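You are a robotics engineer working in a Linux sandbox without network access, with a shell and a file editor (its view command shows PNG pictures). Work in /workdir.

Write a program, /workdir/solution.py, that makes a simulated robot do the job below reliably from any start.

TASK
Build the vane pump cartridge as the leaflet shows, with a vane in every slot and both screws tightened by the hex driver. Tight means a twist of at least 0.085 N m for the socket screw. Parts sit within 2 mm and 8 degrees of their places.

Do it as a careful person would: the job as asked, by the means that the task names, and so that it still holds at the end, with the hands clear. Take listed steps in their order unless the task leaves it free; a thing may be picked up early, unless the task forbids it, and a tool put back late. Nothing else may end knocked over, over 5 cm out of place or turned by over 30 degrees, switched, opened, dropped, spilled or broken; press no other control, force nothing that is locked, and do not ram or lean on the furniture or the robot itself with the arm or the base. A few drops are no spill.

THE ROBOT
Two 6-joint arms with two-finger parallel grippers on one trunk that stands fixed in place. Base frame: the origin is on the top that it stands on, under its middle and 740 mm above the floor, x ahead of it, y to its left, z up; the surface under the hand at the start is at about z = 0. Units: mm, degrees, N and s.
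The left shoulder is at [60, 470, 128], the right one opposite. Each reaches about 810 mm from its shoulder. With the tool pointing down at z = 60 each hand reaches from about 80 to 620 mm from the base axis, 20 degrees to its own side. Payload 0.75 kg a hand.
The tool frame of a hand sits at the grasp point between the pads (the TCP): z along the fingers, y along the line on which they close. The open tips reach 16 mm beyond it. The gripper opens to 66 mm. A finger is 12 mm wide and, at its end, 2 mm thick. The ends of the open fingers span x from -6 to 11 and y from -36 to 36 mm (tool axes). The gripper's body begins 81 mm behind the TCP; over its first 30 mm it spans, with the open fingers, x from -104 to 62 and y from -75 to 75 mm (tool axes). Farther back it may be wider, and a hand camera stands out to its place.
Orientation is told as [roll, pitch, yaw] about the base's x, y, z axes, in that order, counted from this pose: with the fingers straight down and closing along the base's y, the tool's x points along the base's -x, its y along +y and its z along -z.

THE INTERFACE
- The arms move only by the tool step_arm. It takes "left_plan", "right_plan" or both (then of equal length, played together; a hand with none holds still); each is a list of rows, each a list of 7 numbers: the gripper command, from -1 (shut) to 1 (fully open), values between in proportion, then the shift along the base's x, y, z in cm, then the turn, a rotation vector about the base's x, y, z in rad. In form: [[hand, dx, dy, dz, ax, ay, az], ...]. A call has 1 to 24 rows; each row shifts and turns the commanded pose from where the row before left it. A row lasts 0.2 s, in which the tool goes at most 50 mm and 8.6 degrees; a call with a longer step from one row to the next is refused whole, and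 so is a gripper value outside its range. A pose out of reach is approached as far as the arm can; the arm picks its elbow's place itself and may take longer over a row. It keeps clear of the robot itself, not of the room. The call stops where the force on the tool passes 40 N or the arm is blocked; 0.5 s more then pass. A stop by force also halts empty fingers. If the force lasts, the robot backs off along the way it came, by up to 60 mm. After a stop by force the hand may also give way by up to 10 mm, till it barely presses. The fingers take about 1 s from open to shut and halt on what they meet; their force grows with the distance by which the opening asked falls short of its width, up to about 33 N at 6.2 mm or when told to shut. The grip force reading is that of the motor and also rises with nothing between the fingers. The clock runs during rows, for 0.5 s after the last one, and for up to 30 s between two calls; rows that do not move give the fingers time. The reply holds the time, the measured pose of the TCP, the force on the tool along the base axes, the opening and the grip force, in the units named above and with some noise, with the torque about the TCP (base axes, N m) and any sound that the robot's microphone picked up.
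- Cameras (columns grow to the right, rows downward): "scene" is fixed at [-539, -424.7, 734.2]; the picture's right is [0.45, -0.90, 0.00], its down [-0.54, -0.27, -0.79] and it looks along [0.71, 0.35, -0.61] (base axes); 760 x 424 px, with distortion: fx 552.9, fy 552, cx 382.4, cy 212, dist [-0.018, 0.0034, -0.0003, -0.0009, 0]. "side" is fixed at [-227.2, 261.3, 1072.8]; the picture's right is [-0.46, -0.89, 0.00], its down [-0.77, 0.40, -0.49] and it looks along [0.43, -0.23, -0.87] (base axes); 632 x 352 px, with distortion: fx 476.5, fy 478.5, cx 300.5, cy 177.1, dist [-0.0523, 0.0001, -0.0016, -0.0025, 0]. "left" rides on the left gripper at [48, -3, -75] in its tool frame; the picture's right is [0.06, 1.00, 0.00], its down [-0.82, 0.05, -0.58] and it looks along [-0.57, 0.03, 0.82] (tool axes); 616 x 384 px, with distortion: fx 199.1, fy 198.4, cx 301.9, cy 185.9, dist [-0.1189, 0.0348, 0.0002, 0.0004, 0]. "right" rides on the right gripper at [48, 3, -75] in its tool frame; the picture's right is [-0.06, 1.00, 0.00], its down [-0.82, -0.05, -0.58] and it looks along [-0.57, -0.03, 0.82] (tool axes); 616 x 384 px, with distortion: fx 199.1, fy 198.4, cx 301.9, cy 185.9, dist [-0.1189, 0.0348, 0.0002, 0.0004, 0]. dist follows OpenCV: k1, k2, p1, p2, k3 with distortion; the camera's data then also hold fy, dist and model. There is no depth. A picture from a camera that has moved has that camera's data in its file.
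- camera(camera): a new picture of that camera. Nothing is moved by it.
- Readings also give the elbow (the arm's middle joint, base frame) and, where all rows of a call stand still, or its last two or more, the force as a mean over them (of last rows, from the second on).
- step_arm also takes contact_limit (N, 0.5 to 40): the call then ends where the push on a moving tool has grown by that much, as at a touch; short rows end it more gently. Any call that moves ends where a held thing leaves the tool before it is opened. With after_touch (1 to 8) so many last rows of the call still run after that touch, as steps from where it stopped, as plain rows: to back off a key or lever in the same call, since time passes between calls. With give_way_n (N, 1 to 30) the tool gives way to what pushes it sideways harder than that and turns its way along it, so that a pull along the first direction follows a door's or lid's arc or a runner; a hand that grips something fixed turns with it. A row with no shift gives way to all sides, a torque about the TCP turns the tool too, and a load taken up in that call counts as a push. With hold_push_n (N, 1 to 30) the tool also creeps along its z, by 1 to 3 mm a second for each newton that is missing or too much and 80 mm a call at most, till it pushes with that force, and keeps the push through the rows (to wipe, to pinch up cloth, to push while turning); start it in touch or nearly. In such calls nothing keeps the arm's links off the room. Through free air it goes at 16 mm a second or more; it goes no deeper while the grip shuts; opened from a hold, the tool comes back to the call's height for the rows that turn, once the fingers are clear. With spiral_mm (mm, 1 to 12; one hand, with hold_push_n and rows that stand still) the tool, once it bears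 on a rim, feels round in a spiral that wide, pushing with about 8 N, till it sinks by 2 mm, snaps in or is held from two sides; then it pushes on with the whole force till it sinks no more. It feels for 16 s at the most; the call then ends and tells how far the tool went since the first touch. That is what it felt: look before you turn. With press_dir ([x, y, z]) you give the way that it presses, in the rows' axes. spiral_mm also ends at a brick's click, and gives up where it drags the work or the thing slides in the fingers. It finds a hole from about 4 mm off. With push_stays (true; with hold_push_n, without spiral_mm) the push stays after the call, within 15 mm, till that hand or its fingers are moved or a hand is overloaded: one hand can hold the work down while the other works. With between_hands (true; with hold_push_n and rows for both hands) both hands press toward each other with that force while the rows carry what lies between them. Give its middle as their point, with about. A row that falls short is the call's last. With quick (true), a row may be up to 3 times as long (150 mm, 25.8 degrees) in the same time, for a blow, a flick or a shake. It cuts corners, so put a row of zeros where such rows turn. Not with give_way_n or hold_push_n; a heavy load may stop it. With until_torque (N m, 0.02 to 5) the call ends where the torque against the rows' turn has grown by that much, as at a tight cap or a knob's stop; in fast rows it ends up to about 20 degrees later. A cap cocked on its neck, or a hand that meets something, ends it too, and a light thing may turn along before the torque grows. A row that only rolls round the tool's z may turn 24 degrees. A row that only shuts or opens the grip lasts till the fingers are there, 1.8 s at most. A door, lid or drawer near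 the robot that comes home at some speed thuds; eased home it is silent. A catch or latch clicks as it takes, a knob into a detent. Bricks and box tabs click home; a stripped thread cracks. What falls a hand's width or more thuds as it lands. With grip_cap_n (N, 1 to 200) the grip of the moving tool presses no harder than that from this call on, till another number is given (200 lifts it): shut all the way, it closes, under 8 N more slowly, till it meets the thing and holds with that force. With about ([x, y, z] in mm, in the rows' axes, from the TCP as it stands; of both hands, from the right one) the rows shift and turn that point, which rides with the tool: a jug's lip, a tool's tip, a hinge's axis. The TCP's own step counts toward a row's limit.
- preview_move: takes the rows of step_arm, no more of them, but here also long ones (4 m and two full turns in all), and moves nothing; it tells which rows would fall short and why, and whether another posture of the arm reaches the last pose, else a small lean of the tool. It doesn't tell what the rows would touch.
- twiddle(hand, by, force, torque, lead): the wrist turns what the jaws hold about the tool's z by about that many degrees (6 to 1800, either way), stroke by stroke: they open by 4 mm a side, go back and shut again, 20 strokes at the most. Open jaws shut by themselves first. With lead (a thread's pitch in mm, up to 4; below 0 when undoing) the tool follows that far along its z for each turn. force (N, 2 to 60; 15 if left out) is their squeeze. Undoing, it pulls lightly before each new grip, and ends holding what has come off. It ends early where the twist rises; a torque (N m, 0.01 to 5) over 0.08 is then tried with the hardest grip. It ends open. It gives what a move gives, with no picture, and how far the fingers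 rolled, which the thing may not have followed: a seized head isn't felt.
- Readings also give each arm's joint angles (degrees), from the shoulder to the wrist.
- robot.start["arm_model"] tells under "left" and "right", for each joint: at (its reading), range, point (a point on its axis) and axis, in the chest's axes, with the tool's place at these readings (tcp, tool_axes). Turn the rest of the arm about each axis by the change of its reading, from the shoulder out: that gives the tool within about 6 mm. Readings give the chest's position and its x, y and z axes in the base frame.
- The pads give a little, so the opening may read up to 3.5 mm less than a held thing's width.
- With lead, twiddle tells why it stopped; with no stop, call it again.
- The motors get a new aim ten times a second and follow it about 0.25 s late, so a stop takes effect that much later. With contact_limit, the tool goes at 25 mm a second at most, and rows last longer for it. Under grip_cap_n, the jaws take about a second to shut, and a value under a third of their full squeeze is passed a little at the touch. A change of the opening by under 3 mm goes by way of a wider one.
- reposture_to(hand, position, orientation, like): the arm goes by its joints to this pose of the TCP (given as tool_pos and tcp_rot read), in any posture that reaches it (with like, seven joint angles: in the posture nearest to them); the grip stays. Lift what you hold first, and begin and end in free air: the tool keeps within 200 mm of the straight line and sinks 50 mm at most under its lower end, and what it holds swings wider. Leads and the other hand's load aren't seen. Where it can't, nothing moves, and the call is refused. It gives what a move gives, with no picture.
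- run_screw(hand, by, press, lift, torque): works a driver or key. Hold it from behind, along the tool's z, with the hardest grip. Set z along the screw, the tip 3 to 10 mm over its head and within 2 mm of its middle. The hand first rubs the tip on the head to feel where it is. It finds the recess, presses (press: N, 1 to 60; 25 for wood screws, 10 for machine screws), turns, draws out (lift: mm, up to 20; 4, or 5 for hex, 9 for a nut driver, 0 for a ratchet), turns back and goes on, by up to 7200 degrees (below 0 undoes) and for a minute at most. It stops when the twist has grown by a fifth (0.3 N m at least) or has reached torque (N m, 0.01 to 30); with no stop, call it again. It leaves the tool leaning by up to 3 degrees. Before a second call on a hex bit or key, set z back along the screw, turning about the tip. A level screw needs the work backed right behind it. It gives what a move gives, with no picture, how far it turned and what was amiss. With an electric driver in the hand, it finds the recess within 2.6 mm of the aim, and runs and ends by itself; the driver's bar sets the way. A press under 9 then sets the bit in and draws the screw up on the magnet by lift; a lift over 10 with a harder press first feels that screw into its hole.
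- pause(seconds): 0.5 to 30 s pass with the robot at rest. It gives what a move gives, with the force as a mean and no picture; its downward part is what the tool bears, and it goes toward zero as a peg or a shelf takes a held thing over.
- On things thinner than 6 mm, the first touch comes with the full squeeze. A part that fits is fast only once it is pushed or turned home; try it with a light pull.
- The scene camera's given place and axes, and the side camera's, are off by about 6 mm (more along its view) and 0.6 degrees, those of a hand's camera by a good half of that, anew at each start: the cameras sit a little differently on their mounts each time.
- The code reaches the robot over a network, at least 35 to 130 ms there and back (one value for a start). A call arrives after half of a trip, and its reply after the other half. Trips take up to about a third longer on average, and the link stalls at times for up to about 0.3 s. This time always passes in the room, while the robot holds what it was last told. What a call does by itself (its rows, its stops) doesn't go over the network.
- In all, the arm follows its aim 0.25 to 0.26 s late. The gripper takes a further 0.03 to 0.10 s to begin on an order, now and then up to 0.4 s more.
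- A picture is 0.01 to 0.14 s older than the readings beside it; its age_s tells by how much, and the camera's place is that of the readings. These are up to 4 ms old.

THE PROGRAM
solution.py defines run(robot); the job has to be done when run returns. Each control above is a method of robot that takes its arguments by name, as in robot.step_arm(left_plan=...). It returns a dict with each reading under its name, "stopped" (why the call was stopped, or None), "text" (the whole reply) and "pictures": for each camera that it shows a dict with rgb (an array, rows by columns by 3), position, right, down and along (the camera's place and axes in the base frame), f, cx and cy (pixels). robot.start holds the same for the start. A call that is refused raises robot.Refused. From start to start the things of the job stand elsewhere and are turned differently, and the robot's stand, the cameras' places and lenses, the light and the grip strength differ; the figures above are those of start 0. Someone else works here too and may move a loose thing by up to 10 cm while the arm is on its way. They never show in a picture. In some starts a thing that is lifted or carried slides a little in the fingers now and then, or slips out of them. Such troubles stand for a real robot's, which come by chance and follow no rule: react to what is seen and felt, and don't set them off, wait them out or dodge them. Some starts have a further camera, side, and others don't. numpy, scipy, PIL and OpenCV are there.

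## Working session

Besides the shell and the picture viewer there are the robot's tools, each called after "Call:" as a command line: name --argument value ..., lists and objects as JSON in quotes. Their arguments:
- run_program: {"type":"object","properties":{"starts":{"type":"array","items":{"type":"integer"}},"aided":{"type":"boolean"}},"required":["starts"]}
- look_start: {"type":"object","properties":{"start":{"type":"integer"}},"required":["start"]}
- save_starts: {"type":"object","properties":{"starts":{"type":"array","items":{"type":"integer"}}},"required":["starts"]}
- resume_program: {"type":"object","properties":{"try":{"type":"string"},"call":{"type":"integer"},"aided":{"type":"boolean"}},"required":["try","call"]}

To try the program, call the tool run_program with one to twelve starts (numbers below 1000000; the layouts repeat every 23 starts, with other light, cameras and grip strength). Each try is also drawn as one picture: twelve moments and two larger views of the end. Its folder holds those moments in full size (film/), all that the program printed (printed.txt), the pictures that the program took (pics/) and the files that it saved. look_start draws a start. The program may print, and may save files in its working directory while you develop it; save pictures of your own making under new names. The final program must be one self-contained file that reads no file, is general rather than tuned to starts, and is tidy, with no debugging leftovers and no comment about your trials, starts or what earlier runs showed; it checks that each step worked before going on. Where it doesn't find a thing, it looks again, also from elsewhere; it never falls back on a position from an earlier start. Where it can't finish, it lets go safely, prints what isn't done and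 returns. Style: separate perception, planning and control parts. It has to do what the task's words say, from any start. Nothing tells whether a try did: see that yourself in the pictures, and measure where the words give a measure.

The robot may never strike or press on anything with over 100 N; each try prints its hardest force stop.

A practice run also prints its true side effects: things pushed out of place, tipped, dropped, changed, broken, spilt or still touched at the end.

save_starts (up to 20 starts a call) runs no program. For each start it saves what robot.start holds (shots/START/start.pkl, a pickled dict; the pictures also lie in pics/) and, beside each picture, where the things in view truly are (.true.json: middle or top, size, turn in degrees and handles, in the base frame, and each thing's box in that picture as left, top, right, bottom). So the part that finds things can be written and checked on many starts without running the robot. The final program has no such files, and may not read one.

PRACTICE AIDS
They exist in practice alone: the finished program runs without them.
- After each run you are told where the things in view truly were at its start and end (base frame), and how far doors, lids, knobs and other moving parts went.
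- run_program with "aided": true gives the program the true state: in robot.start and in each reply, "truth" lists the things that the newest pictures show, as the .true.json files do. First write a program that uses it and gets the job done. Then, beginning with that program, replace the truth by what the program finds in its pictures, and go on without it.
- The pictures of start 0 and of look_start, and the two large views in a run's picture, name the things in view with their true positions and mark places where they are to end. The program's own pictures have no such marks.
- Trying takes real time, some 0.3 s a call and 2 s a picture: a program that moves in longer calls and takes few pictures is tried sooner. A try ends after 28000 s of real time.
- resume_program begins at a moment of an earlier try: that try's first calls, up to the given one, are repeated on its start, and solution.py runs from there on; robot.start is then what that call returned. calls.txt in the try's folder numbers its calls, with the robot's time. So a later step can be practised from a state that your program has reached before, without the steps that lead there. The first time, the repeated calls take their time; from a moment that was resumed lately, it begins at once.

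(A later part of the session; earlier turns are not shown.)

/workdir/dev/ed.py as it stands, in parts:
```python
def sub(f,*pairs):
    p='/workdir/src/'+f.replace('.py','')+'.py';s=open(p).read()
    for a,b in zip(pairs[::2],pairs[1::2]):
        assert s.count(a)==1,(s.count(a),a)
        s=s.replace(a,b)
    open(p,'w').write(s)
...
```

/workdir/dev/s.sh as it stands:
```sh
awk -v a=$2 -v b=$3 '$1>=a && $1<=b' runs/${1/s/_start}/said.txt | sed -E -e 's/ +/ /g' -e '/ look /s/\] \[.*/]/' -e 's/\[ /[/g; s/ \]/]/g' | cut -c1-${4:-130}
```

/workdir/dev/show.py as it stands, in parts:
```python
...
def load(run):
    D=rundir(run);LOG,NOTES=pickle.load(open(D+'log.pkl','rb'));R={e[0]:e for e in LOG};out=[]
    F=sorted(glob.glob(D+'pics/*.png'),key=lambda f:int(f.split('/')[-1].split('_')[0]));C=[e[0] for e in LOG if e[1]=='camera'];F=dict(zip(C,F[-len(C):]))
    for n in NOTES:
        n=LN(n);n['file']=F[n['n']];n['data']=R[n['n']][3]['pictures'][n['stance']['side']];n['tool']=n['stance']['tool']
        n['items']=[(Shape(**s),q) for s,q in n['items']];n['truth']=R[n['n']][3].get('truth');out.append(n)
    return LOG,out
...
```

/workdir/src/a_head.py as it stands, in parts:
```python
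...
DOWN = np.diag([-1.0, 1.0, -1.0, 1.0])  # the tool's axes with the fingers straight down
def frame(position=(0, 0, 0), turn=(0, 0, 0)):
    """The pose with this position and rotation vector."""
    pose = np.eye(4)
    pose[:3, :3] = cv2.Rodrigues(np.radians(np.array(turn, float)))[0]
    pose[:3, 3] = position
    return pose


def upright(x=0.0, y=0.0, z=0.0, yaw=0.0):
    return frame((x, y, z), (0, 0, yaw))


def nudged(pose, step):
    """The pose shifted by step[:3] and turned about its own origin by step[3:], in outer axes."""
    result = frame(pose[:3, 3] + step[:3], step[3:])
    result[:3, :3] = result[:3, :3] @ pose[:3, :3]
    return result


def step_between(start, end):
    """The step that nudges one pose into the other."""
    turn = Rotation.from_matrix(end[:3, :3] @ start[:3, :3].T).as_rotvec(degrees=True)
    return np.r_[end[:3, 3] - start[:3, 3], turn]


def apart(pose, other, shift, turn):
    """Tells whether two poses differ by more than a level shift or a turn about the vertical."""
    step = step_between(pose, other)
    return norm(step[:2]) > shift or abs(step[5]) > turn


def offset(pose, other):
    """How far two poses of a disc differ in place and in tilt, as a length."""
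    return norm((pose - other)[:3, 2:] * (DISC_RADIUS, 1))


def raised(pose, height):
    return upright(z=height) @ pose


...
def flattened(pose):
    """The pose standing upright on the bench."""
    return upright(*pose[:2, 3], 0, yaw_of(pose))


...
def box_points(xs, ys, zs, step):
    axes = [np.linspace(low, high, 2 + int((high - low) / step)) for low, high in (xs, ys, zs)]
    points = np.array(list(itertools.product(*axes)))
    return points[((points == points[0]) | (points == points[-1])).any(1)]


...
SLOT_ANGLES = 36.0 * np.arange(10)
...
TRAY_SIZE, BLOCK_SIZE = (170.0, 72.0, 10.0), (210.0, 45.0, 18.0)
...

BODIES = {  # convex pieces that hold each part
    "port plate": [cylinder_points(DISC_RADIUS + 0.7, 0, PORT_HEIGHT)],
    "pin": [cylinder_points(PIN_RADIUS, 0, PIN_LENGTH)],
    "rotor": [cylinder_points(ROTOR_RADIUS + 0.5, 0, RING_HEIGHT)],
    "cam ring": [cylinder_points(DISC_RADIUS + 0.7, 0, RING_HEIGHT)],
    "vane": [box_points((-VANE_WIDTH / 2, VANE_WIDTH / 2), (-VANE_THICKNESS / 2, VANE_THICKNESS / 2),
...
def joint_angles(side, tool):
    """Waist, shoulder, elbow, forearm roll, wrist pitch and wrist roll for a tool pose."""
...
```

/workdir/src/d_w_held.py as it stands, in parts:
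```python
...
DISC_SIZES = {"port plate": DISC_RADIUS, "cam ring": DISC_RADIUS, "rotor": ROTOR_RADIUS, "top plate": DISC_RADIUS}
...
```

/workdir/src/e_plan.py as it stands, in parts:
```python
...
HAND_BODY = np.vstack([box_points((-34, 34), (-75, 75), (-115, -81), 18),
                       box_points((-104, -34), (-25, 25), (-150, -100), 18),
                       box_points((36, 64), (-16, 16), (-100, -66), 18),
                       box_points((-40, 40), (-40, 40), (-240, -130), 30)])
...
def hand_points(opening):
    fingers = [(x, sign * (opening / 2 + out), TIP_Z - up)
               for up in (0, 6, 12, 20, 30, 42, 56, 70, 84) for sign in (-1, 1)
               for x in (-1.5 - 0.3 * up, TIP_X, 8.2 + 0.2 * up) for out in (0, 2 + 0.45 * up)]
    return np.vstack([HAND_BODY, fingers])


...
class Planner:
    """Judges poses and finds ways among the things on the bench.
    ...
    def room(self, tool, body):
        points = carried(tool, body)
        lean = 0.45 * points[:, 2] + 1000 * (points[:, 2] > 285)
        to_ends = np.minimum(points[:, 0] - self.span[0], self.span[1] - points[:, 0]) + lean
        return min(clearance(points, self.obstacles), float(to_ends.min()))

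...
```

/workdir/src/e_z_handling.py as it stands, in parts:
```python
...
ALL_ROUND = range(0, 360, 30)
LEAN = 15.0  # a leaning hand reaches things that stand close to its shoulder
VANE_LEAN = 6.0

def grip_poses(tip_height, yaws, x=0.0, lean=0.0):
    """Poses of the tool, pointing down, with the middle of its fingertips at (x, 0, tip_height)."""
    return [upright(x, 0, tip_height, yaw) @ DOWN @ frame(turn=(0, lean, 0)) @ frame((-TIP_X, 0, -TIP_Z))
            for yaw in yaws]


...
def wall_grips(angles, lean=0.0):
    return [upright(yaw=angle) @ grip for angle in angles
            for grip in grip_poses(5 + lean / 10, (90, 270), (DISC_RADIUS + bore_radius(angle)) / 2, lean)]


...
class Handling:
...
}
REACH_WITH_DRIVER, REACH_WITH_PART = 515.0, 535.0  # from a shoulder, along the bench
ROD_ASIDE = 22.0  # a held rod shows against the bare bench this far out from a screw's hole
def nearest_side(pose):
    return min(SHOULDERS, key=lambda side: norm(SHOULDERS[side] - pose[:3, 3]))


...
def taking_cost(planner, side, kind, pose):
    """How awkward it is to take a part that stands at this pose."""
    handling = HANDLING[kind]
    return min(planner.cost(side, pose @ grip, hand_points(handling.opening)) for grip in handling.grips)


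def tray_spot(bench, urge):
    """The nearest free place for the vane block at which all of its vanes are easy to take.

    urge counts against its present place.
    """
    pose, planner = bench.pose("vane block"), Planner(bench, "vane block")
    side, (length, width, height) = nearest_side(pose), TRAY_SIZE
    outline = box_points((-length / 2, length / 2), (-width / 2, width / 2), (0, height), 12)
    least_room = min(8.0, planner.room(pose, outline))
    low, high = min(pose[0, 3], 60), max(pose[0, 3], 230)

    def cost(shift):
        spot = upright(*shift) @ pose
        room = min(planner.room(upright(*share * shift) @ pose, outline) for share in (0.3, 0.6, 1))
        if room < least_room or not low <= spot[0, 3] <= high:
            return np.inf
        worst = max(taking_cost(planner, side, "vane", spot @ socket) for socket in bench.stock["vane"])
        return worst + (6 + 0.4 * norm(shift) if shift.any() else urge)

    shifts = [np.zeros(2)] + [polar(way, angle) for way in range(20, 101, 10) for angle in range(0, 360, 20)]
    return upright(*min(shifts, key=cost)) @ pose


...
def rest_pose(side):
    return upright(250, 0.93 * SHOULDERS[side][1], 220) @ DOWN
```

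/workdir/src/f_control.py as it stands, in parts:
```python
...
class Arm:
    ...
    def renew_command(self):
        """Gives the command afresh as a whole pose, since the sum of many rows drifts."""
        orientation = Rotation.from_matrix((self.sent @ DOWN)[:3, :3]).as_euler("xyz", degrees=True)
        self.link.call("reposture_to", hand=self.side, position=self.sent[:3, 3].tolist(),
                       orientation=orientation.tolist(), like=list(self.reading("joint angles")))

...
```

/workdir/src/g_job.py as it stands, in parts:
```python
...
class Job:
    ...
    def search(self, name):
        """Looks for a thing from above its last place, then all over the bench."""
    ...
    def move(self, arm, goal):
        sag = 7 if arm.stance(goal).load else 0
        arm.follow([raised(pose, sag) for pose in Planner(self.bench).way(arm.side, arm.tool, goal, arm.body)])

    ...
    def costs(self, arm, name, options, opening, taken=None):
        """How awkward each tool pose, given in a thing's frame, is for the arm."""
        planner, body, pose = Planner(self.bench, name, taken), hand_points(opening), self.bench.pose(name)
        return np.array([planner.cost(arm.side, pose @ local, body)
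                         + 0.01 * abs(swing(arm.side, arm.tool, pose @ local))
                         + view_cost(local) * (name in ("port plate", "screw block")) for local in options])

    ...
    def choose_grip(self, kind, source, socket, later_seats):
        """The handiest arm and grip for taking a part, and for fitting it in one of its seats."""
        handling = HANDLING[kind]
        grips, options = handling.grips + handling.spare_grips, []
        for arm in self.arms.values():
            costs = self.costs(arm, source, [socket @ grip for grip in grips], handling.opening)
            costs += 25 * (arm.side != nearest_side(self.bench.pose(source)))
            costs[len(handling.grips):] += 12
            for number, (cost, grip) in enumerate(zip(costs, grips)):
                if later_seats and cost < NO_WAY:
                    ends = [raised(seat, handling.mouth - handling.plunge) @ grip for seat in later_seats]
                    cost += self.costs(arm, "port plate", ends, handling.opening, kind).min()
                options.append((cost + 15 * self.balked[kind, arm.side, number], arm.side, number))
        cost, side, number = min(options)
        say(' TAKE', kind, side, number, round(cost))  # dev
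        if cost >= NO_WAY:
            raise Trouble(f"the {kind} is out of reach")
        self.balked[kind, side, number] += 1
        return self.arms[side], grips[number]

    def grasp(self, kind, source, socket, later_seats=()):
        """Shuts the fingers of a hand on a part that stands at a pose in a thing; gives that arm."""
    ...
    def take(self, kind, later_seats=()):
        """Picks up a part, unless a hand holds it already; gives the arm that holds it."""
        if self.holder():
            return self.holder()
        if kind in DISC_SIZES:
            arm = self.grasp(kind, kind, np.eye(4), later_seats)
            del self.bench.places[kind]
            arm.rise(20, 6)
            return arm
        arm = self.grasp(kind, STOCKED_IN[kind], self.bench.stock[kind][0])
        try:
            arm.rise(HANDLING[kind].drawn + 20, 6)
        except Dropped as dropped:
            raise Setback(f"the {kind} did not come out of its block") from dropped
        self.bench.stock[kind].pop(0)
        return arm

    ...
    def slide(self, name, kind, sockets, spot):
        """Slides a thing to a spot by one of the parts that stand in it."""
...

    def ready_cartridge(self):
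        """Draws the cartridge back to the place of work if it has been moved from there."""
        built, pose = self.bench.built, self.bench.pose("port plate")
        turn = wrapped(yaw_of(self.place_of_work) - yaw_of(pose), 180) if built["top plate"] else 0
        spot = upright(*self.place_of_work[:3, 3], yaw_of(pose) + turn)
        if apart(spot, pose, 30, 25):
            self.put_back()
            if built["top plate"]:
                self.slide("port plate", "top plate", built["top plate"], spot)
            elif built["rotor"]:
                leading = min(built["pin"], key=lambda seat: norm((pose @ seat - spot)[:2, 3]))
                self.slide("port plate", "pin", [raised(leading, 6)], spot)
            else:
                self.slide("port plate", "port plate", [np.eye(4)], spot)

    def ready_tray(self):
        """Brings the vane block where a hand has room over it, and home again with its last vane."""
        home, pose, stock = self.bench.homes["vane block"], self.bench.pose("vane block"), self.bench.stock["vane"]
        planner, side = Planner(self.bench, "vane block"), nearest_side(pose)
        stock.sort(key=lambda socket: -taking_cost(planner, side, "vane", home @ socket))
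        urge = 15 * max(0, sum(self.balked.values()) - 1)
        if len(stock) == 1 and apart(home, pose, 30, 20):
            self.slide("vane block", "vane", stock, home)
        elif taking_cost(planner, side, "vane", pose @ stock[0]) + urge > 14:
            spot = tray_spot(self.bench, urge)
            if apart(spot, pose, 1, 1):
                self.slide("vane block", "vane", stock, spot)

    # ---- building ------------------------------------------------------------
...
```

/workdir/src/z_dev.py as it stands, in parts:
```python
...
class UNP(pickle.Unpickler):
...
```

```bash
cd /workdir && cp -r src dev/src_056 && cat > dev/n1.py <<'E'
import sys,glob
src=''.join(open(f).read() for f in sorted(glob.glob('/workdir/src/[a-z]_*.py')))
exec(src)
class R: n=0
REC=R()
job,_,_=UNP(io.BytesIO(zlib.decompress(open('/workdir/runs/056_start125/state05.bin','rb').read()))).load()
P=Planner(job.bench,'rotor')
for xy in ((54,319),(80,345),(95,360),(105,371),(115.6,382)):
    pose=upright(*xy,0,17); print(xy, round(norm(np.array(xy)-(60,470))))
    for lean in (0,15,25,30,35,45,-15,-25,-35,-45):
        gs=grip_poses(8,SLOT_ANGLES+18,lean=lean)
        c=[P.cost('left',pose@g,hand_points(60)) for g in gs]; i=int(np.argmin(c)); t=pose@gs[i]
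        print('  ',lean,np.round(c).astype(int), 'room',round(P.room(t,hand_points(60))),round(P.room(t,HAND_BODY)),round(P.room(raised(t,45),HAND_BODY)),joint_angles('left',t).round())
E
python3 dev/n1.py; grep -l preview dev/*.py
```

```text
(54, 319) 151
   0 [289 242 242 297 256 258 195 194 268 257] room -11 -11 -5 [-92. -24. 156.   0.  48. -19.]
   15 [395 411 411 390 257 156  18  18 167 255] room 11 11 11 [-97. -11. 147.   4.  58.  10.]
   25 [ 441 1000 1000  424  247   19    1    1   18  254] room 27 27 27 [-99.  -2. 142.   5.  65.   7.]
   30 [ 454 1000 1000  432  235  150    0    0    7  245] room 33 36 36 [-99.   2. 139.   5.  69.   7.]
   35 [ 462 1000 1000  433  307  204    0    7    7  232] room 27 40 45 [-100.    6.  136.    5.   73.    6.]
   45 [ 463 1000 1000  432  486  332    1  184   18  199] room 22 27 48 [-101.   14.  131.    6.   80.    5.]
   -15 [ 179 1000 1000  190  257  367  327  327  367  256] room -8 -8 4 [-105.  -15.  151.   12.   56. -148.]
   -25 [  23 1000 1000   32  257  422 1000 1000  411  254] room 9 9 17 [-111.   -7.  147.   15.   63. -156.]
   -35 [   3 1000 1000    5  242  464 1000 1000  432  231] room 23 25 25 [-116.    1.  142.   18.   69. -162.]
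   -45 [ 169 1000 1000    3  210  464 1000 1000  432  238] room 24 24 37 [-65.   9. 139. -20.  75. 165.]
(80, 345) 127
   0 [ 336  268 1000  325  333  332  309  324  323  333] room -26 -26 -21 [ -80.  -32.  161.    0.   51. -151.]
   15 [ 420  412 1000  420  382  294  206  197  199  327] room -12 -12 0 [-78. -15. 152.  -2.  58.  -4.]
   25 [ 478 1000 1000  512  394  242   45   32  146  301] room 5 5 13 [-78.  -6. 146.  -2.  65.  -3.]
   30 [ 492 1000 1000 1000  375  204   21   13   29  308] room 14 14 14 [-77.  -2. 143.  -2.  68.  -3.]
   35 [ 487 1000 1000 1000  388  172    8    7   17  278] room 18 18 23 [-77.   3. 141.  -2.  71.  -2.]
   45 [ 491 1000 1000  557  368  191    3  184    5  212] room 12 23 34 [-96.  10. 137.   9.  77.   7.]
   -15 [ 291  258 1000  245  324  407  416  461  401  372] room -22 -22 -7 [-68. -19. 155.  -9.  58. 154.]
   -25 [ 272 1000 1000  198  316  483 1000 1000  485  375] room -12 -12 6 [-63. -10. 150. -12.  64. 161.]
   -35 [ 193 1000 1000   33  299  503 1000 1000 1000  371] room 4 6 17 [-59.  -1. 145. -14.  70. 166.]
   -45 [ 143 1000 1000 1000  231  504 1000 1000 1000  365] room -4 5 8 [-116.    5.  145.   21.   73. -165.]
(95, 360) 115
   0 [ 341  326 1000  324  341  339  343  391  350  339] room -36 -35 -23 [-73. -35. 163.   0.  52. 144.]
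   15 [ 421  423 1000  421  422  332  255  246  256  332] room -22 -22 -8 [-73. -18. 154.   0.  59.   0.]
   25 [ 451 1000 1000 1000  451  303  190  167  190  302] room -5 -5 7 [-73.  -8. 148.   0.  65.   0.]
   30 [ 453 1000 1000 1000  469  308  162   36  161  303] room 4 4 14 [-73.  -3. 146.   0.  68.   0.]
   35 [ 465 1000 1000 1000  466  269  142   15  141  259] room 13 13 15 [-73.   1. 143.   0.  71.   0.]
   45 [ 460 1000 1000 1000  460  203  125  184  116  195] room -3 21 21 [-52.   9. 141. -11.  75.  -8.]
   -15 [ 327  258 1000  258  323  410  404 1000  414  410] room -24 -24 -6 [ -84.  -21.  156.    7.   59. -159.]
   -25 [ 319  229 1000  229  309  439 1000 1000 1000  455] room -19 -19 0 [ -88.  -11.  151.   10.   64. -165.]
   -35 [ 298 1000 1000 1000  288  450 1000 1000 1000  467] room -29 -29 -14 [-36.  -7. 153. -21.  66. 159.]
   -45 [ 221 1000 1000 1000  213  448 1000 1000 1000  465] room -20 -14 -3 [-31.   2. 149. -22.  71. 165.]
(105, 371) 109
   0 [ 344  336 1000  323  348  345  349  427  426  343] room -35 -35 -23 [-66. -38. 164.   0.  54. 151.]
   15 [ 420  427 1000 1000  429  363  280  289  301  331] room -28 -28 -13 [-81. -21. 157.   8.  58.  23.]
   25 [ 428 1000 1000 1000  513  353  221  199  219  299] room -12 -12 0 [-69.  -9. 150.   2.  64.   3.]
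   30 [ 432 1000 1000 1000  502  331  194  162  183  277] room -4 -4 8 [-69.  -4. 147.   2.  67.   2.]
   35 [ 433 1000 1000 1000  543  325  173   32  156  237] room 5 5 15 [-70.   0. 144.   2.  70.   2.]
   45 [ 430 1000 1000 1000  558  273  142  159  124  180] room -6 16 16 [-49.   8. 141.  -9.  75.  -6.]
   -15 [ 356  284 1000  258  325  410  410 1000 1000  417] room -24 -24 -11 [-56. -22. 157.  -6.  60. 164.]
   -25 [ 340  229 1000 1000  292  432 1000 1000 1000  491] room -19 -19 -2 [ -85.  -13.  153.   11.   64. -163.]
   -35 [ 321 1000 1000 1000  263  438 1000 1000 1000  515] room -26 -25 -13 [-31.  -7. 152. -18.  67. 162.]
   -45 [ 297 1000 1000 1000  195  426 1000 1000 1000  522] room -22 -8 4 [-27.   3. 148. -19.  72. 167.]
(115.6, 382) 104
   0 [347 345 323 323 349 347 338 427 427 343] room -35 -35 -23 [-58. -39. 165.   0.  54. 159.]
   15 [ 396  433 1000 1000  433  389  297  328  332  303] room -33 -30 -19 [-76. -23. 158.  10.  58.  27.]
   25 [ 407  515 1000 1000  515  389  245  231  237  284] room -19 -19 -7 [-65. -10. 151.   4.  64.   6.]
   30 [ 404  565 1000 1000  566  376  220  190  196  241] room -10 -10 2 [-66.  -5. 148.   4.  67.   5.]
   35 [ 399  558 1000 1000  558  382  199  156  163  207] room -3 -2 10 [-66.  -1. 146.   4.  70.   4.]
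   45 [ 375  558 1000 1000  559  361  162  145  126  169] room -6 14 14 [-45.   8. 141.  -6.  75.  -4.]
   -15 [ 384  300 1000 1000  322  388  419 1000 1000  422] room -41 -29 -17 [ -74.  -25.  159.   10.   59. -151.]
   -25 [ 389  278 1000 1000  287  395  491 1000 1000  491] room -28 -28 -16 [ -81.  -15.  155.   13.   64. -160.]
   -35 [ 374  226 1000 1000  229  397  594 1000 1000  594] room -22 -17 2 [ -85.   -6.  150.   14.   68. -166.]
   -45 [ 345 1000 1000 1000 1000  385  568 1000 1000  568] room -46 -37 -20 [-111.   -2.  155.   25.   69. -164.]
dev/e5.py
dev/x21.py
dev/x7.py
```

```bash
cd /workdir && ls runs/056_start125/pics | tail -8; sed -n 120,135p runs/056_start125/calls.txt | cut -c1-300
```

```text
140_right.json
140_right.png
146_left.json
146_left.png
148_left.json
148_left.png
151_left.json
151_left.png
120 221.0 s step_arm
121 221.1 s camera
122 223.2 s step_arm
123 223.3 s camera
124 226.7 s step_arm
125 228.1 s step_arm
126 228.2 s camera
127 232.4 s step_arm
128 236.2 s step_arm
129 241.6 s step_arm
130 246.9 s step_arm
131 252.0 s step_arm
132 257.6 s step_arm
133 262.7 s step_arm
```

```bash
cd /workdir && cat > dev/n2.py <<'E'
import json,glob,numpy as np
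D={}
for s in range(23):
    T={}
    for f in glob.glob(f'shots/{s}/pics/*.true.json')+glob.glob(f'shots/{s}/*.true.json'):
        j=json.load(open(f))
        for t in (j if isinstance(j,list) else j.get('things',j.get('truth',[]))):
            T[t['name']]=t
    for n,t in T.items():
        c=np.array(t.get('centre',t.get('top')))[:2]
        D.setdefault(n,[]).append((int(min(np.linalg.norm(c-(60,470)),np.linalg.norm(c-(60,-470)))),int(np.linalg.norm(c))))
for n,v in D.items(): print(n,'shoulder',sorted(a for a,b in v),'\n    mast',sorted(b for a,b in v))
E
python3 dev/n2.py; cat dev/ev.sh; for r in 042 043 044 045; do bash dev/ev.sh $r; done | cut -c1-260
```

```text
port plate shoulder [337, 358, 382, 384, 391, 396, 400, 422, 430, 431, 438, 439, 439, 445, 449, 450, 460, 461, 466, 473, 475, 477, 483] 
    mast [119, 119, 132, 135, 136, 136, 139, 152, 154, 166, 174, 177, 177, 189, 191, 196, 198, 215, 230, 234, 240, 242, 308]
cam ring shoulder [154, 174, 212, 213, 232, 236, 257, 288, 296, 311, 316, 316, 328, 339, 340, 350, 354, 355, 375, 390, 410, 444, 490] 
    mast [118, 121, 134, 134, 135, 142, 150, 162, 167, 207, 239, 252, 252, 252, 253, 254, 269, 282, 312, 322, 329, 381, 445]
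slotted rotor shoulder [142, 151, 158, 171, 177, 194, 199, 204, 225, 251, 253, 283, 303, 315, 321, 324, 327, 345, 369, 369, 414, 447, 489] 
    mast [104, 116, 120, 159, 164, 180, 195, 202, 203, 222, 252, 283, 300, 303, 313, 321, 323, 335, 365, 387, 392, 394, 417]
top plate shoulder [160, 163, 170, 179, 186, 204, 243, 270, 284, 286, 288, 290, 292, 320, 320, 321, 322, 367, 376, 396, 420, 439, 499] 
    mast [149, 184, 198, 219, 230, 235, 249, 249, 274, 284, 286, 308, 315, 316, 318, 321, 329, 339, 361, 380, 386, 413, 431]
vane shoulder [160, 161, 164, 164, 165, 187, 204, 204, 205, 211, 211, 213, 219, 220, 222, 233, 239, 251, 254, 263, 271, 276, 316] 
    mast [234, 240, 240, 261, 262, 262, 270, 275, 285, 291, 299, 300, 300, 308, 312, 327, 334, 338, 341, 356, 362, 366, 379]
locating pin shoulder [192, 209, 269, 280, 284, 295, 296, 297, 299, 311, 317, 323, 339, 349, 351, 359, 368, 371, 400, 402, 408, 409, 465] 
    mast [134, 142, 150, 166, 189, 205, 225, 228, 233, 234, 251, 254, 261, 292, 292, 294, 305, 316, 319, 328, 329, 350, 360]
socket screw shoulder [245, 266] 
    mast [379, 398]
hex driver shoulder [255] 
    mast [452]
screw block shoulder [275] 
    mast [372]
lid shoulder [490] 
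    mast [743]
vane block shoulder [209] 
    mast [265]
penetrating oil can shoulder [490] 
    mast [743]
leaflet shoulder [575] 
    mast [456]
oil can shoulder [602] 
    mast [987]
for d in $(ls -d runs/$1_start* | sort -V); do echo -n "## ${d##*start}: "; grep -E "== step|!!|SETBACK|LOST|DROPPED|MISSED|Error" $d/said.txt | grep -v "!! {'stops so" | awk '/== step/{s=$0;next}{if(s)print s;s="";print}' | sed -E -e "s/\{'stopped': 'stopped in//; s/; the commanded.*//; s/ +/ /g; s/[0-9]+ == step ([0-9]+) (fit )?([a-z ]*).*/[\1 \3]/; s/\{'(left|right) hand out of reach.*/OOR/; s/row [0-9]+ \((l|r).*passed its limit at ([0-9]+).*/F\1\2/; s/row.*held thing left.*/left/; s/, array.*//; s/!! //" | grep -v "was stopped" | cut -c1-${2:-60} | tr -d '\n' ; echo; done
## 81:  [6 cam ring ] 166 MISSED cam ring True [8 vane ] 257 MISSED vane True
## 82:  [6 cam ring ] 185 MISSED cam ring False [14 vane ] 445 MISSED vane True
## 83:  [17 top plate ] 449 Fl40 453 Fl40 468 MISSED top plate True 483 SETBACK the top plate does not go in 492 Fl40 [21 tighten screw ]1023 SETBACK regrip1036 MISSED hex driver True1073 SETBACK regrip1085 MISSED hex driver True
## 84:  [14 vane ] 427 MISSED vane True [21 tighten screw ] 823 SETBACK regrip
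## 85: 
## 86:  [15 vane ] 419 MISSED vane True
## 87:  [3 pin ] 61 OOR 63 OOR 66 SETBACK the fingers missed the pin [5 rotor ] 138 SETBACK the port plate has been moved
## 88:  [21 tighten screw ] 835 SETBACK regrip
## 89: 
## 90: 
## 91:  [6 cam ring ] 157 SETBACK the fingers missed the cam ring 162 LOST cam ring [16 vane ] 470 MISSED vane True
## 92: 
## 37:  [20 tighten screw ] 692 SETBACK regrip 706 MISSED hex driver True
## 85:  [5 rotor ] 130 LOST rotor
## 93:  [6 cam ring ] 163 OOR [17 top plate ] 464 LOST top plate
## 94:  [6 cam ring ] 158 left 158 DROPPED ('cam ring' [17 top plate ] 514 left 514 DROPPED ('top plate'
## 95: 
## 96:  [17 top plate ] 462 LOST top plate
## 97: 
## 98: 
## 99: 
## 100:  [21 tighten screw ]1038 SETBACK regrip
## 101: 
## 102: 
## 103:  [5 rotor ] 119 left 119 DROPPED ('rotor'
## 104:  [17 top plate ] 461 LOST top plate
## 105:  [14 vane ] 457 MISSED vane True [15 vane ] 507 MISSED vane False
## 106:  [21 tighten screw ] 772 SETBACK regrip
## 107:  [17 top plate ] 479 left 479 DROPPED ('top plate'
## 108: 
## 109: 
## 110:  [5 rotor ] 117 LOST rotor
## 111: 
## 112:  [21 tighten screw ] 902 SETBACK regrip
## 113:  [17 top plate ] 449 LOST top plate
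## 114:  [6 cam ring ] 163 left 163 DROPPED ('cam ring'
## 115: 
## 116: 
## 117:  [5 rotor ] 127 LOST rotor
## 118: 
## 119:  [11 vane ] 387 MISSED vane True [17 top plate ] 556 LOST top plate
## 120:  [9 vane ] 262 MISSED vane True
## 121: 
## 122: 
## 123:  [17 top plate ] 413 LOST top plate 422 LOST top plate
## 124:  [20 tighten screw ] 787 SETBACK regrip 811 MISSED hex driver True 826 MISSED hex driver True 839 MISSED hex driver True 853 MISSED hex driver True 865 MISSED hex driver True
## 125:  [17 top plate ] 482 LOST top plate
## 126:  [7 vane ] 190 MISSED vane True
```

```bash
cd /workdir && cat dev/ed.py && cat > /tmp/e.py <<'E'
exec(open('dev/ed.py').read())
sub('e_z_handling','''LEAN = 15.0  # a leaning hand reaches things that stand close to its shoulder
''','''LEAN, STEEP_LEAN = 15.0, 35.0  # a leaning hand reaches things that stand close to its shoulder
''',
'''REACH_WITH_DRIVER, REACH_WITH_PART =''','''SLIDING_GRIPS = {  # these lean too far for fitting a disc, but serve to slide it out of a tight place
    "port plate": grip_poses(20, ALL_ROUND, lean=STEEP_LEAN),
    "rotor": grip_poses(8, SLOT_ANGLES + 18, lean=STEEP_LEAN),
    "cam ring": wall_grips(range(0, 360, 45), STEEP_LEAN),
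    "top plate": grip_poses(16, ALL_ROUND, lean=STEEP_LEAN),
}
REACH_WITH_DRIVER, REACH_WITH_PART =''',
'''    return min(planner.cost(side, pose @ grip, hand_points(handling.opening)) for grip in handling.grips)
''','''    return min(planner.cost(side, pose @ grip, hand_points(handling.opening))
               for grip in handling.grips + handling.spare_grips)
''',
'''def tray_spot(bench, urge):
    """The nearest free place for the vane block at which all of its vanes are easy to take.

    urge counts against its present place.
    """
    pose, planner = bench.pose("vane block"), Planner(bench, "vane block")
    side, (length, width, height) = nearest_side(pose), TRAY_SIZE
    outline = box_points((-length / 2, length / 2), (-width / 2, width / 2), (0, height), 12)
''','''def easy_spot(bench, name, kind, sockets, urge):
    """The nearest free place for a thing at which the parts in its sockets are easy to take.

    urge counts against its present place.
    """
    pose, planner = bench.pose(name), Planner(bench, name)
    side, outline = nearest_side(pose), BODIES[name][0]
''',
'''taking_cost(planner, side, "vane", spot @ socket) for socket in bench.stock["vane"])''','''taking_cost(planner, side, kind, spot @ socket) for socket in sockets)''')
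sub('a_head','''BODIES = {  # convex pieces that hold each part
''','''BODIES = {  # convex pieces that hold each thing
    "vane block": [box_points(*[(-size / 2, size / 2) for size in TRAY_SIZE[:2]], (0, TRAY_SIZE[2]), 12)],
''')
sub('g_job','''        grips, options = handling.grips + handling.spare_grips, []
''','''        fitting, options = handling.grips + handling.spare_grips, []
        grips = fitting if later_seats else fitting + SLIDING_GRIPS.get(kind, [])
''','''            costs[len(handling.grips):] += 12
''','''            costs[len(handling.grips):] += 12
            costs[len(fitting):] += 30
''',
'''        if kind in DISC_SIZES:
            arm = self.grasp(kind, kind, np.eye(4), later_seats)
''','''        if kind in DISC_SIZES:
            self.ease(kind, kind, [np.eye(4)], bearable=60)
            arm = self.grasp(kind, kind, np.eye(4), later_seats)
''',
'''    def ready_cartridge(self):''','''    def ease(self, name, kind, sockets, bearable):
        """Slides a thing on the bench to an easier spot if its next part is too awkward to take."""
        pose, urge = self.bench.pose(name), 15 * max(0, sum(self.balked.values()) - 1)
        cost = taking_cost(Planner(self.bench, name), nearest_side(pose), kind, pose @ sockets[0])
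        if cost + urge > bearable and offset(pose, flattened(pose)) < 5:
            spot = easy_spot(self.bench, name, kind, sockets, urge)
            if apart(spot, pose, 1, 1):
                self.slide(name, kind, sockets, flattened(spot))

    def ready_cartridge(self):''',
'''        urge = 15 * max(0, sum(self.balked.values()) - 1)
        if len(stock) == 1''','''        if len(stock) == 1''',
'''        elif taking_cost(planner, side, "vane", pose @ stock[0]) + urge > 14:
            spot = tray_spot(self.bench, urge)
            if apart(spot, pose, 1, 1):
                self.slide("vane block", "vane", stock, spot)
''','''        else:
            self.ease("vane block", "vane", stock, bearable=14)
''')
E
python3 /tmp/e.py && python3 dev/lint.py; grep -n "BODIES" src/*.py; cat mk.py; cat src/d_belief.py
```

```text
def sub(f,*pairs):
    p='/workdir/src/'+f.replace('.py','')+'.py';s=open(p).read()
    for a,b in zip(pairs[::2],pairs[1::2]):
        assert s.count(a)==1,(s.count(a),a)
        s=s.replace(a,b)
    open(p,'w').write(s)
def between(f,a,b,new):
    p='/workdir/src/'+f.replace('.py','')+'.py';s=open(p).read();assert s.count(a)==1,(s.count(a),a)
    i=s.index(a);j=s.index(b,i+1) if b else len(s)
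    open(p,'w').write(s[:i]+new+s[j:])
unused globals []
2262 lines
src/a_head.py:165:BODIES = {  # convex pieces that hold each thing
src/d_w_held.py:118:    for piece in BODIES[name]:
src/e_z_handling.py:176:    side, outline = nearest_side(pose), BODIES[name][0]
src/f_control.py:82:        return np.vstack([hand_points(self.opening), carried(self.held.pose, np.vstack(BODIES[self.held.name]))])
import sys,glob,base64
o=dict(a.split('=') for a in sys.argv[1:])
s=''.join(open(f).read() for f in sorted(glob.glob('/workdir/src/[a-y]_*.py')))
if 'final' not in o:
    s+=open('/workdir/src/z_dev.py').read()
    s+='LAST=%s\n'%o.get('last',99)
    s+='STATE=%r\n'%(base64.b64encode(open(o['state'],'rb').read()).decode() if 'state' in o else None)
    if 'extra' in o: s+=open(o['extra']).read()
else:
    s=''.join(l for l in s.splitlines(True) if not l.rstrip().endswith('# dev'))
open('/workdir/solution.py','w').write(s.rstrip()+'\n')
compile(s,'s','exec')
# ============================================================================
# PERCEPTION: WHERE THINGS LIE BY AN ARM'S READINGS
# ============================================================================

JOINT_ERROR = np.array([1.1, 0.7, 0.9, 1.5, 2.0, 2.5])  # lasting offsets of the joints' readings
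JOINT_WANDER = np.array([0.08, 0.2, 0.25, 0.25, 0.3, 0.3])  # offsets that change with the posture
POSTURE_SCALE = np.array([40.0, 20.0, 30.0, 25.0, 30.0, 120.0])
TOOL_ERROR = np.array([1.0, 1.0, 1.0, 0.6, 0.6, 0.6])
JOINT_PLAY = np.array([0.04, 0.06, 0.08, 0.22, 0.22, 0.15])  # offsets that change with each long move
LOAD_ERROR = np.array([0.02, 0.3, 0.4, 0.3, 0.4, 0.05])  # further offsets under a heavy part
SIGHTING_NOISE = np.array([0.12, 0.12, 0.25, 0.2, 0.2, 0.12])


@dataclass(eq=False)
class Place:
    """A thing's rough pose; doubt is the variance of its position and of its turn so far.

    It stands flat on the bench, unless it has fallen.
    """
    pose: np.ndarray
    doubt: np.ndarray = field(default_factory=lambda: np.square([15.0, 6.0]))
    fallen: bool = False

    def loosen(self, shift, turn):
        self.doubt = self.doubt + np.square([shift, turn])


@dataclass
class Stance:
    """An arm at a pose, the heavy part that it holds, and the count of its long moves."""
    side: str
    tool: np.ndarray
    load: str
    visit: int


class Sighting:
    """A place as an arm in some stance reads it; with no stance, the place itself."""

    def __init__(self, stance, place):
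        self.stance, self.place, self.doubt = stance, place, place.doubt
        if stance:
            tool, point = stance.tool, place.pose[:3, 3]
            self.angles = joint_angles(stance.side, tool)
            self.by_joint = joint_jacobian(stance.side, tool, point)
            self.by_tool = TOOL_ERROR * np.c_[np.vstack([tool[:3, :3], np.zeros((3, 3))]),
                                              by_turns(tool[:3, 3], tool[:3, :3].T, point)]

    def covariance(self, other):
        result, mine, theirs = np.zeros((6, 6)), self.stance, other.stance
        if mine and theirs and mine.side == theirs.side:
            alike = np.exp(-0.5 * np.sum(((self.angles - other.angles) / POSTURE_SCALE) ** 2))
            same_load = mine.load is not None and mine.load == theirs.load
            variance = (JOINT_ERROR ** 2 + alike * JOINT_WANDER ** 2 + same_load * LOAD_ERROR ** 2
                        + (mine.visit == theirs.visit) * JOINT_PLAY ** 2)
            result += (self.by_joint * variance) @ other.by_joint.T + self.by_tool @ other.by_tool.T
        if self.place is other.place:
            variance = np.repeat(np.minimum(self.doubt, other.doubt), 3)
            if not self.place.fallen:
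                variance[2:5] = 0.1, 0.02, 0.02
            result += np.diag(variance)
        return result


class Belief:
    """A Gaussian process over all sightings: the arms' errors and the things' places together."""

    def __init__(self):
        self.sightings = []
        self.factor = np.zeros((0, 0))  # Cholesky factor of the sightings' covariance
        self.whitened = np.zeros(0)

    def _condition(self, sighting):
        links = np.zeros((0, 6))
        if self.sightings:
            cross = np.vstack([old.covariance(sighting) for old in self.sightings])
            links = solve_triangular(self.factor, cross, lower=True, check_finite=False)
        return links, links.T @ self.whitened, sighting.covariance(sighting) - links.T @ links

    def expect(self, sighting):
        """The thing's pose as that arm reads it in that posture, and the covariance of it."""
        _, mean, covariance = self._condition(sighting)
        return nudged(sighting.place.pose, mean), covariance + np.diag(SIGHTING_NOISE ** 2)

    def learn(self, sighting, fit):
        links, mean, covariance = self._condition(sighting)
        surprise = step_between(sighting.place.pose, fit.pose) + fit.step - mean
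        corner = np.linalg.cholesky(covariance + np.diag(SIGHTING_NOISE ** 2) + inv(fit.weight))
        self.factor = np.block([[self.factor, np.zeros_like(links)], [links.T, corner]])
        self.whitened = np.r_[self.whitened, solve_triangular(corner, surprise, lower=True)]
        self.sightings.append(sighting)
```

```bash
cd /workdir && cat > /tmp/e.py <<'E'
exec(open('dev/ed.py').read())
sub('g_job','''            spot = easy_spot(self.bench, name, kind, sockets, urge)
            if apart(spot, pose, 1, 1):
                self.slide(name, kind, sockets, flattened(spot))
''','''            spot = flattened(easy_spot(self.bench, name, kind, sockets, urge))
            if apart(spot, pose, 1, 1):
                self.slide(name, kind, sockets, spot)
                if name in DISC_SIZES:
                    self.bench.homes[name] = spot
''')
E
python3 /tmp/e.py && cat > dev/x60.py <<'E'
def BEFORE(job):
    job.link.readings.update(REC.start); REC.n = 133
    for arm in job.arms.values():
        arm.aim = arm.sent = arm.tool; arm.renew_command()
    job.move(job.arms['left'], rest_pose('left'))
E
python3 mk.py last=6 state=runs/056_start125/state05.bin extra=dev/x60.py && echo ok
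```

```text
ok
```

Call:
resume_program --try "056_start125" --call 133 --aided true

```text
start 125: the program ran to its end; ended at 320 s after 18 calls; force stops 0; side effects: none; picture: runs/057_start125/film.png
truly, at the start (base frame, mm): port plate middle [115.0, 34.0, 16.0], turned 6.0 degrees; cam ring middle [108.0, 177.0, 10.0], turned -120.0 degrees; slotted rotor middle [54.0, 319.0, 10.0], turned -17.0 degrees; top plate middle [248.0, 144.0, 12.0], turned 164.0 degrees; vane middle [52.0, -127.0, 14.0], turned 24.0 degrees; vane middle [66.0, -158.0, 14.0], turned 24.0 degrees; vane middle [80.0, -189.0, 14.0], turned 24.0 degrees; vane middle [93.0, -220.0, 14.0], turned 24.0 degrees; vane middle [107.0, -251.0, 14.0], turned 24.0 degrees; vane middle [90.0, -110.0, 14.0], turned 24.0 degrees; vane middle [104.0, -141.0, 14.0], turned 24.0 degrees; vane middle [118.0, -172.0, 14.0], turned 24.0 degrees; vane middle [132.0, -203.0, 14.0], turned 24.0 degrees; vane middle [146.0, -234.0, 14.0], turned 24.0 degrees; locating pin middle [226.0, -68.0, 24.0], turned -86.0 degrees; locating pin middle [229.0, -105.0, 24.0], turned -86.0 degrees
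truly, at the end (base frame, mm): port plate middle [142.0, 24.0, 16.0], turned 50.0 degrees; cam ring middle [108.0, 177.0, 10.0], turned -120.0 degrees; slotted rotor middle [95.0, 360.0, 10.0], turned -19.0 degrees; top plate middle [248.0, 144.0, 12.0], turned 164.0 degrees; vane middle [52.0, -127.0, 14.0], turned 24.0 degrees; vane middle [66.0, -158.0, 14.0], turned 24.0 degrees; vane middle [80.0, -189.0, 14.0], turned 24.0 degrees; vane middle [93.0, -220.0, 14.0], turned 24.0 degrees; vane middle [107.0, -251.0, 14.0], turned 24.0 degrees; vane middle [90.0, -110.0, 14.0], turned 24.0 degrees; vane middle [104.0, -141.0, 14.0], turned 24.0 degrees; vane middle [118.0, -172.0, 14.0], turned 24.0 degrees; vane middle [132.0, -203.0, 14.0], turned 24.0 degrees; vane middle [146.0, -234.0, 14.0], turned 24.0 degrees; locating pin middle [139.0, 59.0, 24.0], turned -50.0 degrees; locating pin middle [145.0, -9.0, 24.0], turned 104.0 degrees
FAILED 5 fit rotor 1 of 1 151 Trouble('the left arm was stopped on its way')
real 66 cpu 21
```

```bash
cd /workdir && bash dev/s.sh 057s125 0 200 220
```

```text
 136 == step 5 fit rotor 1 of 1 t 269.4
 136 TAKE rotor left 17 32
 138 settled 1 [0.7 -0.45 1.9 0.21 -0.06 0.12]
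 139 look rotor 4 189 [0.29 -0.03 0.08 -0.03 -0.03 0.35]
 140 settled 1 [-0.54 -0.4 1.14 -0.27 -0.15 0.13]
 141 look rotor 2 189 [-0.33 -0.58 0.02 -0.08 0.03 0.02]
 141 LOST rotor
 144 find rotor 0.74 (169, 170, array([115.46, 382.34, -3.49]), array([-0.02, -0.03]), 17)
 144 SLIDE rotor [8.68 -49.24 0. 0. 0. -0.]
 144 TAKE rotor left 27 53
 145 !! {'left hand out of reach, approached as far as the arm can': "row 15 (row 15: the arm would meet the robot's body; short by 19.0 mm and 0.0 degrees)"}
 145 SETBACK the left arm was stopped on its way
 145 SLIDE rotor [8.68 -49.24 0. 0. 0. -0.]
 145 TAKE rotor left 28 67
 146 !! {'left hand out of reach, approached as far as the arm can': 'row 6 (row 6: joint 5 at its end (1 is at the shoulder); short by 5.0 mm and 0.0 degrees)'}
 146 SETBACK the left arm was stopped on its way
 146 SLIDE rotor [8.68 -49.24 0. 0. 0. -0.]
 146 TAKE rotor left 27 68
 147 !! {'left hand out of reach, approached as far as the arm can': "row 8 (row 8: the arm would meet the robot's body; short by 17.0 mm and 0.0 degrees)"}
 147 SETBACK the left arm was stopped on its way
 147 SLIDE rotor [8.68 -49.24 0. 0. 0. -0.]
 147 TAKE rotor left 28 82
 148 !! {'left hand out of reach, approached as far as the arm can': 'row 6 (row 6: joint 5 at its end (1 is at the shoulder); short by 3.0 mm and 0.0 degrees)'}
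 148 SETBACK the left arm was stopped on its way
 148 SLIDE rotor [8.68 -49.24 0. 0. 0. -0.]
 148 TAKE rotor left 27 83
 149 !! {'left hand out of reach, approached as far as the arm can': "row 8 (row 8: the arm would meet the robot's body; short by 14.0 mm and 0.0 degrees)"}
 149 SETBACK the left arm was stopped on its way
 149 SLIDE rotor [8.68 -49.24 0. 0. 0. -0.]
 149 TAKE rotor left 28 97
 150 !! {'left hand out of reach, approached as far as the arm can': 'row 8 (row 8: joint 5 at its end (1 is at the shoulder); short by 2.0 mm and 4.0 degrees)'}
 150 SETBACK the left arm was stopped on its way
 150 SLIDE rotor [8.68 -49.24 0. 0. 0. -0.]
 150 TAKE rotor left 27 98
 151 !! {'left hand out of reach, approached as far as the arm can': "row 8 (row 8: the arm would meet the robot's body; short by 17.0 mm and 0.0 degrees)"}
 151 SETBACK the left arm was stopped on its way
 151 Traceback (most recent call last):
```

```bash
cd /workdir && cat > dev/n3.py <<'E'
import pickle,sys,numpy as np
np.set_printoptions(suppress=True,precision=1,linewidth=200)
L,N=pickle.load(open(f'runs/{sys.argv[1]}/log.pkl','rb'))
side=sys.argv[4] if len(sys.argv)>4 else 'left'
for n,name,k,q in L:
    if int(sys.argv[2])<=n<=int(sys.argv[3]) and name!='camera' and f'{side}_tool_pos' in q:
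        rows=np.array(k.get(f'{side}_plan',np.zeros((1,7))))
        print(n,name,len(rows),(rows[:,1:4].sum(0)*10),q[f'{side}_tool_pos'],q[f'{side}_tcp_rot'],q[f'{side}_joint angles'],q[f'{side}_contact_force'])
E
python3 dev/n3.py 057_start125 136 151; python3 dev/n3.py 056_start125 124 133; cat dev/x21.py; python3 - <<'E'
import pickle
s=pickle.load(open('/workdir/shots/0/start.pkl','rb'))
print(s['arm_model']['left'])
E
```

```text
136 step_arm 22 [141.9  65.2 107.9] [250.6, 437.7, 214.3] [0.2, 0.9, 0.0] [9.7, -31.0, 0.0, 121.4, -0.1, 90.6, 9.6] [0.4, 0.1, 5.3]
137 step_arm 22 [-183.5 -109.5 -161.7] [66.7, 328.0, 56.0] [2.9, 18.5, -70.2] [84.8, -16.6, 0.0, 145.2, 1.9, 70.1, 13.1] [1.3, -0.7, 5.5]
138 step_arm 5 [  0.3  -3.4 -12.4] [66.3, 324.8, 41.7] [2.2, 17.5, -70.8] [84.8, -14.5, 0.0, 146.6, 2.2, 65.4, 12.3] [0.0, -1.1, 4.6]
140 step_arm 6 [  8.7 -24.9  21.5] [75.6, 300.9, 62.2] [2.3, 18.0, -70.7] [83.0, -12.5, 0.0, 139.8, 1.6, 70.8, 11.1] [-0.7, -0.9, 3.8]
142 step_arm 12 [-12.8 -41.  158.1] [63.8, 262.1, 217.6] [0.1, 7.6, -89.7] [89.1, -23.6, 0.0, 115.8, -0.2, 95.4, -0.6] [0.1, 4.7, -4.0]
143 step_arm 1 [0. 0. 0.] [63.8, 262.0, 217.7] [0.1, 7.6, -89.7] [89.1, -23.6, 0.0, 115.7, -0.2, 95.4, -0.6] [-0.3, 0.3, -0.5]
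145 step_arm 17 [  45.7  106.8 -167.2] [108.4, 362.8, 101.9] [1.9, 38.4, -73.0] [71.0, -11.7, 0.0, 137.5, -3.1, 92.5, -1.8] [-1.4, -1.7, 4.5]
146 step_arm 21 [  0.8   6.1 -48.6] [109.2, 362.6, 254.3] [1.6, 39.0, -73.3] [70.8, -21.8, 0.0, 115.5, -3.9, 125.3, -4.2] [-0.9, -1.0, -5.5]
147 step_arm 10 [  -0.4    2.9 -200.4] [108.8, 364.7, 102.6] [2.3, 37.6, -72.5] [70.8, -12.7, 0.0, 138.0, -3.3, 92.4, -1.5] [0.1, -1.1, 5.1]
148 step_arm 21 [  0.4   4.2 -49.3] [108.5, 366.5, 255.4] [2.3, 38.5, -72.3] [70.6, -22.9, 0.0, 116.0, -4.0, 125.3, -3.7] [-0.1, -1.2, -5.6]
149 step_arm 10 [   0.3   -1.  -201.5] [108.7, 363.8, 102.2] [2.0, 37.4, -72.6] [70.8, -12.7, 0.0, 137.9, -3.2, 92.1, -1.6] [0.9, -0.5, 4.8]
150 step_arm 21 [  0.5   5.1 -48.9] [111.3, 362.6, 258.4] [2.2, 37.7, -69.7] [68.9, -22.3, 0.0, 114.6, -3.3, 125.4, -2.6] [-0.2, 2.1, -5.9]
151 step_arm 10 [  -2.5    2.9 -204.5] [109.1, 366.1, 103.3] [2.0, 37.8, -72.3] [70.3, -12.9, 0.0, 138.1, -3.2, 92.6, -1.8] [0.2, -1.0, 5.5]
124 step_arm 12 [-12.2 -41.  160. ] [62.8, 261.2, 221.2] [-0.1, 7.3, -89.9] [89.2, -23.6, 0.0, 115.0, 0.0, 95.9, -0.8] [0.7, 4.5, -3.5]
125 step_arm 1 [0. 0. 0.] [62.9, 261.0, 221.2] [-0.1, 7.2, -89.9] [89.2, -23.6, 0.0, 115.0, 0.0, 95.9, -0.8] [-0.7, 0.1, 0.3]
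127 step_arm 15 [  42.3  111.9 -169.6] [103.3, 368.5, 107.9] [0.0, 18.5, -109.2] [82.1, -33.2, 0.0, 145.6, -8.4, 84.3, -25.1] [0.2, -0.4, 5.5]
128 step_arm 15 [  2.3   2.6 -56.1] [108.8, 370.1, 108.2] [-0.3, 18.8, -109.4] [80.0, -33.0, 0.0, 145.5, -8.9, 84.3, -27.2] [0.5, 0.1, 5.5]
129 step_arm 23 [ -2.    3.  -56.8] [106.1, 372.4, 101.4] [3.1, 17.9, -36.4] [58.0, -31.3, 0.0, 145.7, 3.7, 83.4, 20.1] [1.0, 1.1, 5.2]
130 step_arm 22 [  0.6  -1.3 -49.5] [109.5, 367.1, 105.5] [1.1, 19.0, -73.3] [68.8, -29.3, 0.0, 143.8, -2.6, 84.4, -4.0] [0.9, -1.2, 5.2]
131 step_arm 21 [ -3.9   4.  -53.7] [102.9, 367.6, 107.8] [0.2, 19.0, -109.1] [82.7, -32.6, 0.0, 145.4, -8.6, 84.3, -24.4] [0.4, 0.2, 5.9]
132 step_arm 24 [  3.9   5.5 -56.4] [109.5, 373.3, 101.2] [2.6, 17.7, -37.0] [56.6, -31.3, 0.0, 145.7, 3.4, 83.2, 18.3] [-0.5, 0.0, 5.2]
133 step_arm 21 [ -2.8  -2.2 -49.3] [108.4, 371.8, 106.9] [1.5, 19.0, -73.0] [68.9, -30.5, 0.0, 144.3, -2.8, 85.1, -3.7] [1.0, 0.2, 5.6]
def EXTRA(job):
    import re
    arm=job.arms['right'];out=[]
    job.travel(arm,upright(200,-100,200,-170)@DOWN);arm.renew_command()
    def pv(poses,op=22):
        rows=[];cur=arm.sent
        for p in poses:
            s=step_between(cur,p);s[3:]=(0,0,swing('right',cur,p));rows.append(np.r_[2*op/66-1,s[:3]/10,np.radians(s[3:])].tolist());cur=nudged(cur,s)
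        r=REC.r.preview_move(right_plan=rows);return {k:v for k,v in r.items() if k not in('truth','pictures')}
    for z in (125,150,175):
      for y in (-60,-20,30):
        line=[]
        for yaw in (-150,-165,-180,165,150,90,0):
            P=[upright(x,y,z,yaw)@DOWN for x in (160,0)];t=pv(P)['text'];m=re.search(r"row 2: ([^;]*); short by ([\d.]+)",t)
            if not out: print(t)
            out.append(t)
            if m: x=float(m[2]);line.append('%d: x%d room %d'%(yaw,x,clearance(carried(upright(x,y,z,yaw)@DOWN,hand_points(22)),STAND))+('' if 'body' in m[1] else '?'))
            else: line.append('%d: -'%yaw)
        print(z,y,' | '.join(line))
    pickle.dump(out,open('pv.pkl','wb'))
{'at': [0.15, -3.77, 0.0, 99.18, -0.1, 85.42, 0.11], 'range': [[-175.0, 175.0], [-104.0, 70.0], [0.0, 0.0], [2.0, 178.0], [-175.0, 175.0], [-105.0, 126.0], [-175.0, 175.0]], 'point': [[60.0, 470.0, -48.0], [60.0, 470.0, 0.0], [60.0, 470.0, 0.0], [99.7, 469.9, 303.3], [298.8, 469.4, 284.4], [398.4, 469.1, 275.0], [396.9, 469.3, 170.3]], 'axis': [[0.0, 0.0, -1.0], [0.0026, 1.0, 0.0], [0.0, 0.0, 0.0], [0.0026, 1.0, 0.0], [-0.9955, 0.0026, 0.0943], [0.0027, 1.0, 0.0018], [0.0145, -0.0018, 0.9999]], 'slides': [False, False, False, False, False, False, False], 'tcp': [395.6, 469.5, 75.3], 'tool_axes': [[-0.9999, -0.0001, 0.0137], [-0.0001, 1.0, 0.0018], [-0.0137, 0.0018, -0.9999]]}
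```

View /workdir/runs/056_start125/pics/151_left.png

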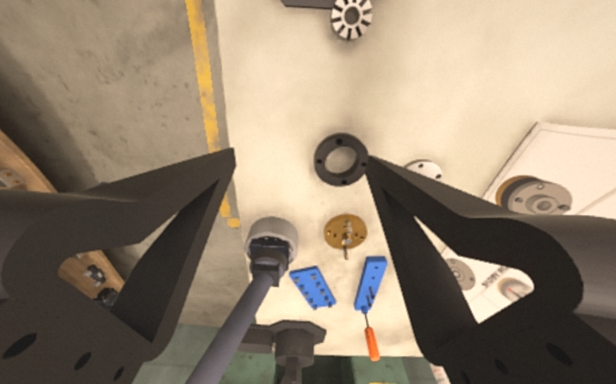

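```bash
cd /workdir && cat > dev/x61.py <<'E'
def BEFORE(job):
    import re
    job.link.readings.update(REC.start); REC.n = 133
    for arm in job.arms.values():
        arm.aim = arm.sent = arm.tool; arm.renew_command()
    arm=job.arms['left']
    job.move(arm, upright(120,230,130,-73)@DOWN); arm.renew_command()
    def pv(poses,op):
        rows=[];cur=arm.sent
        for p in poses:
            s=step_between(cur,p);rows.append(np.r_[2*op/66-1,s[:3]/10,np.radians(s[3:])].tolist());cur=nudged(cur,s)
        return REC.r.preview_move(left_plan=rows)['text']
    first=True
    for b,yaw,lean,roll,op in [(-73,0,0,0,60),(-73,0,15,0,60),(-73,0,35,0,60),(-73,0,35,0,10),(-73,0,55,0,60),(-73,0,70,0,60),(-90,0,35,0,60),(-110,0,35,0,60),(-45,0,35,0,60),(-20,0,35,0,60),(-73,90,0,25,60)]:
        line=[]
        for z in (20,30,45,60,80,100,130):
            P=[upright(60,470,0,b)@upright(r,0,z,yaw)@DOWN@frame(turn=(roll,lean,0)) for r in (240,60)]
            t=pv(P,op); m=re.search(r"row 2: ([^;]*); short by ([\d.]+)",t)
            if first: print(t); first=False
            line.append('z%d: %s'%(z,('%d'%(60+float(m[2]))+('' if 'body' in m[1] else '?')+('!' if 'row 1:' in t else '')) if m else '-'))
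        print(b,yaw,lean,roll,op,' | '.join(line))
E
python3 mk.py last=0 state=runs/056_start125/state05.bin extra=dev/x61.py && echo ok
```

```text
ok
```

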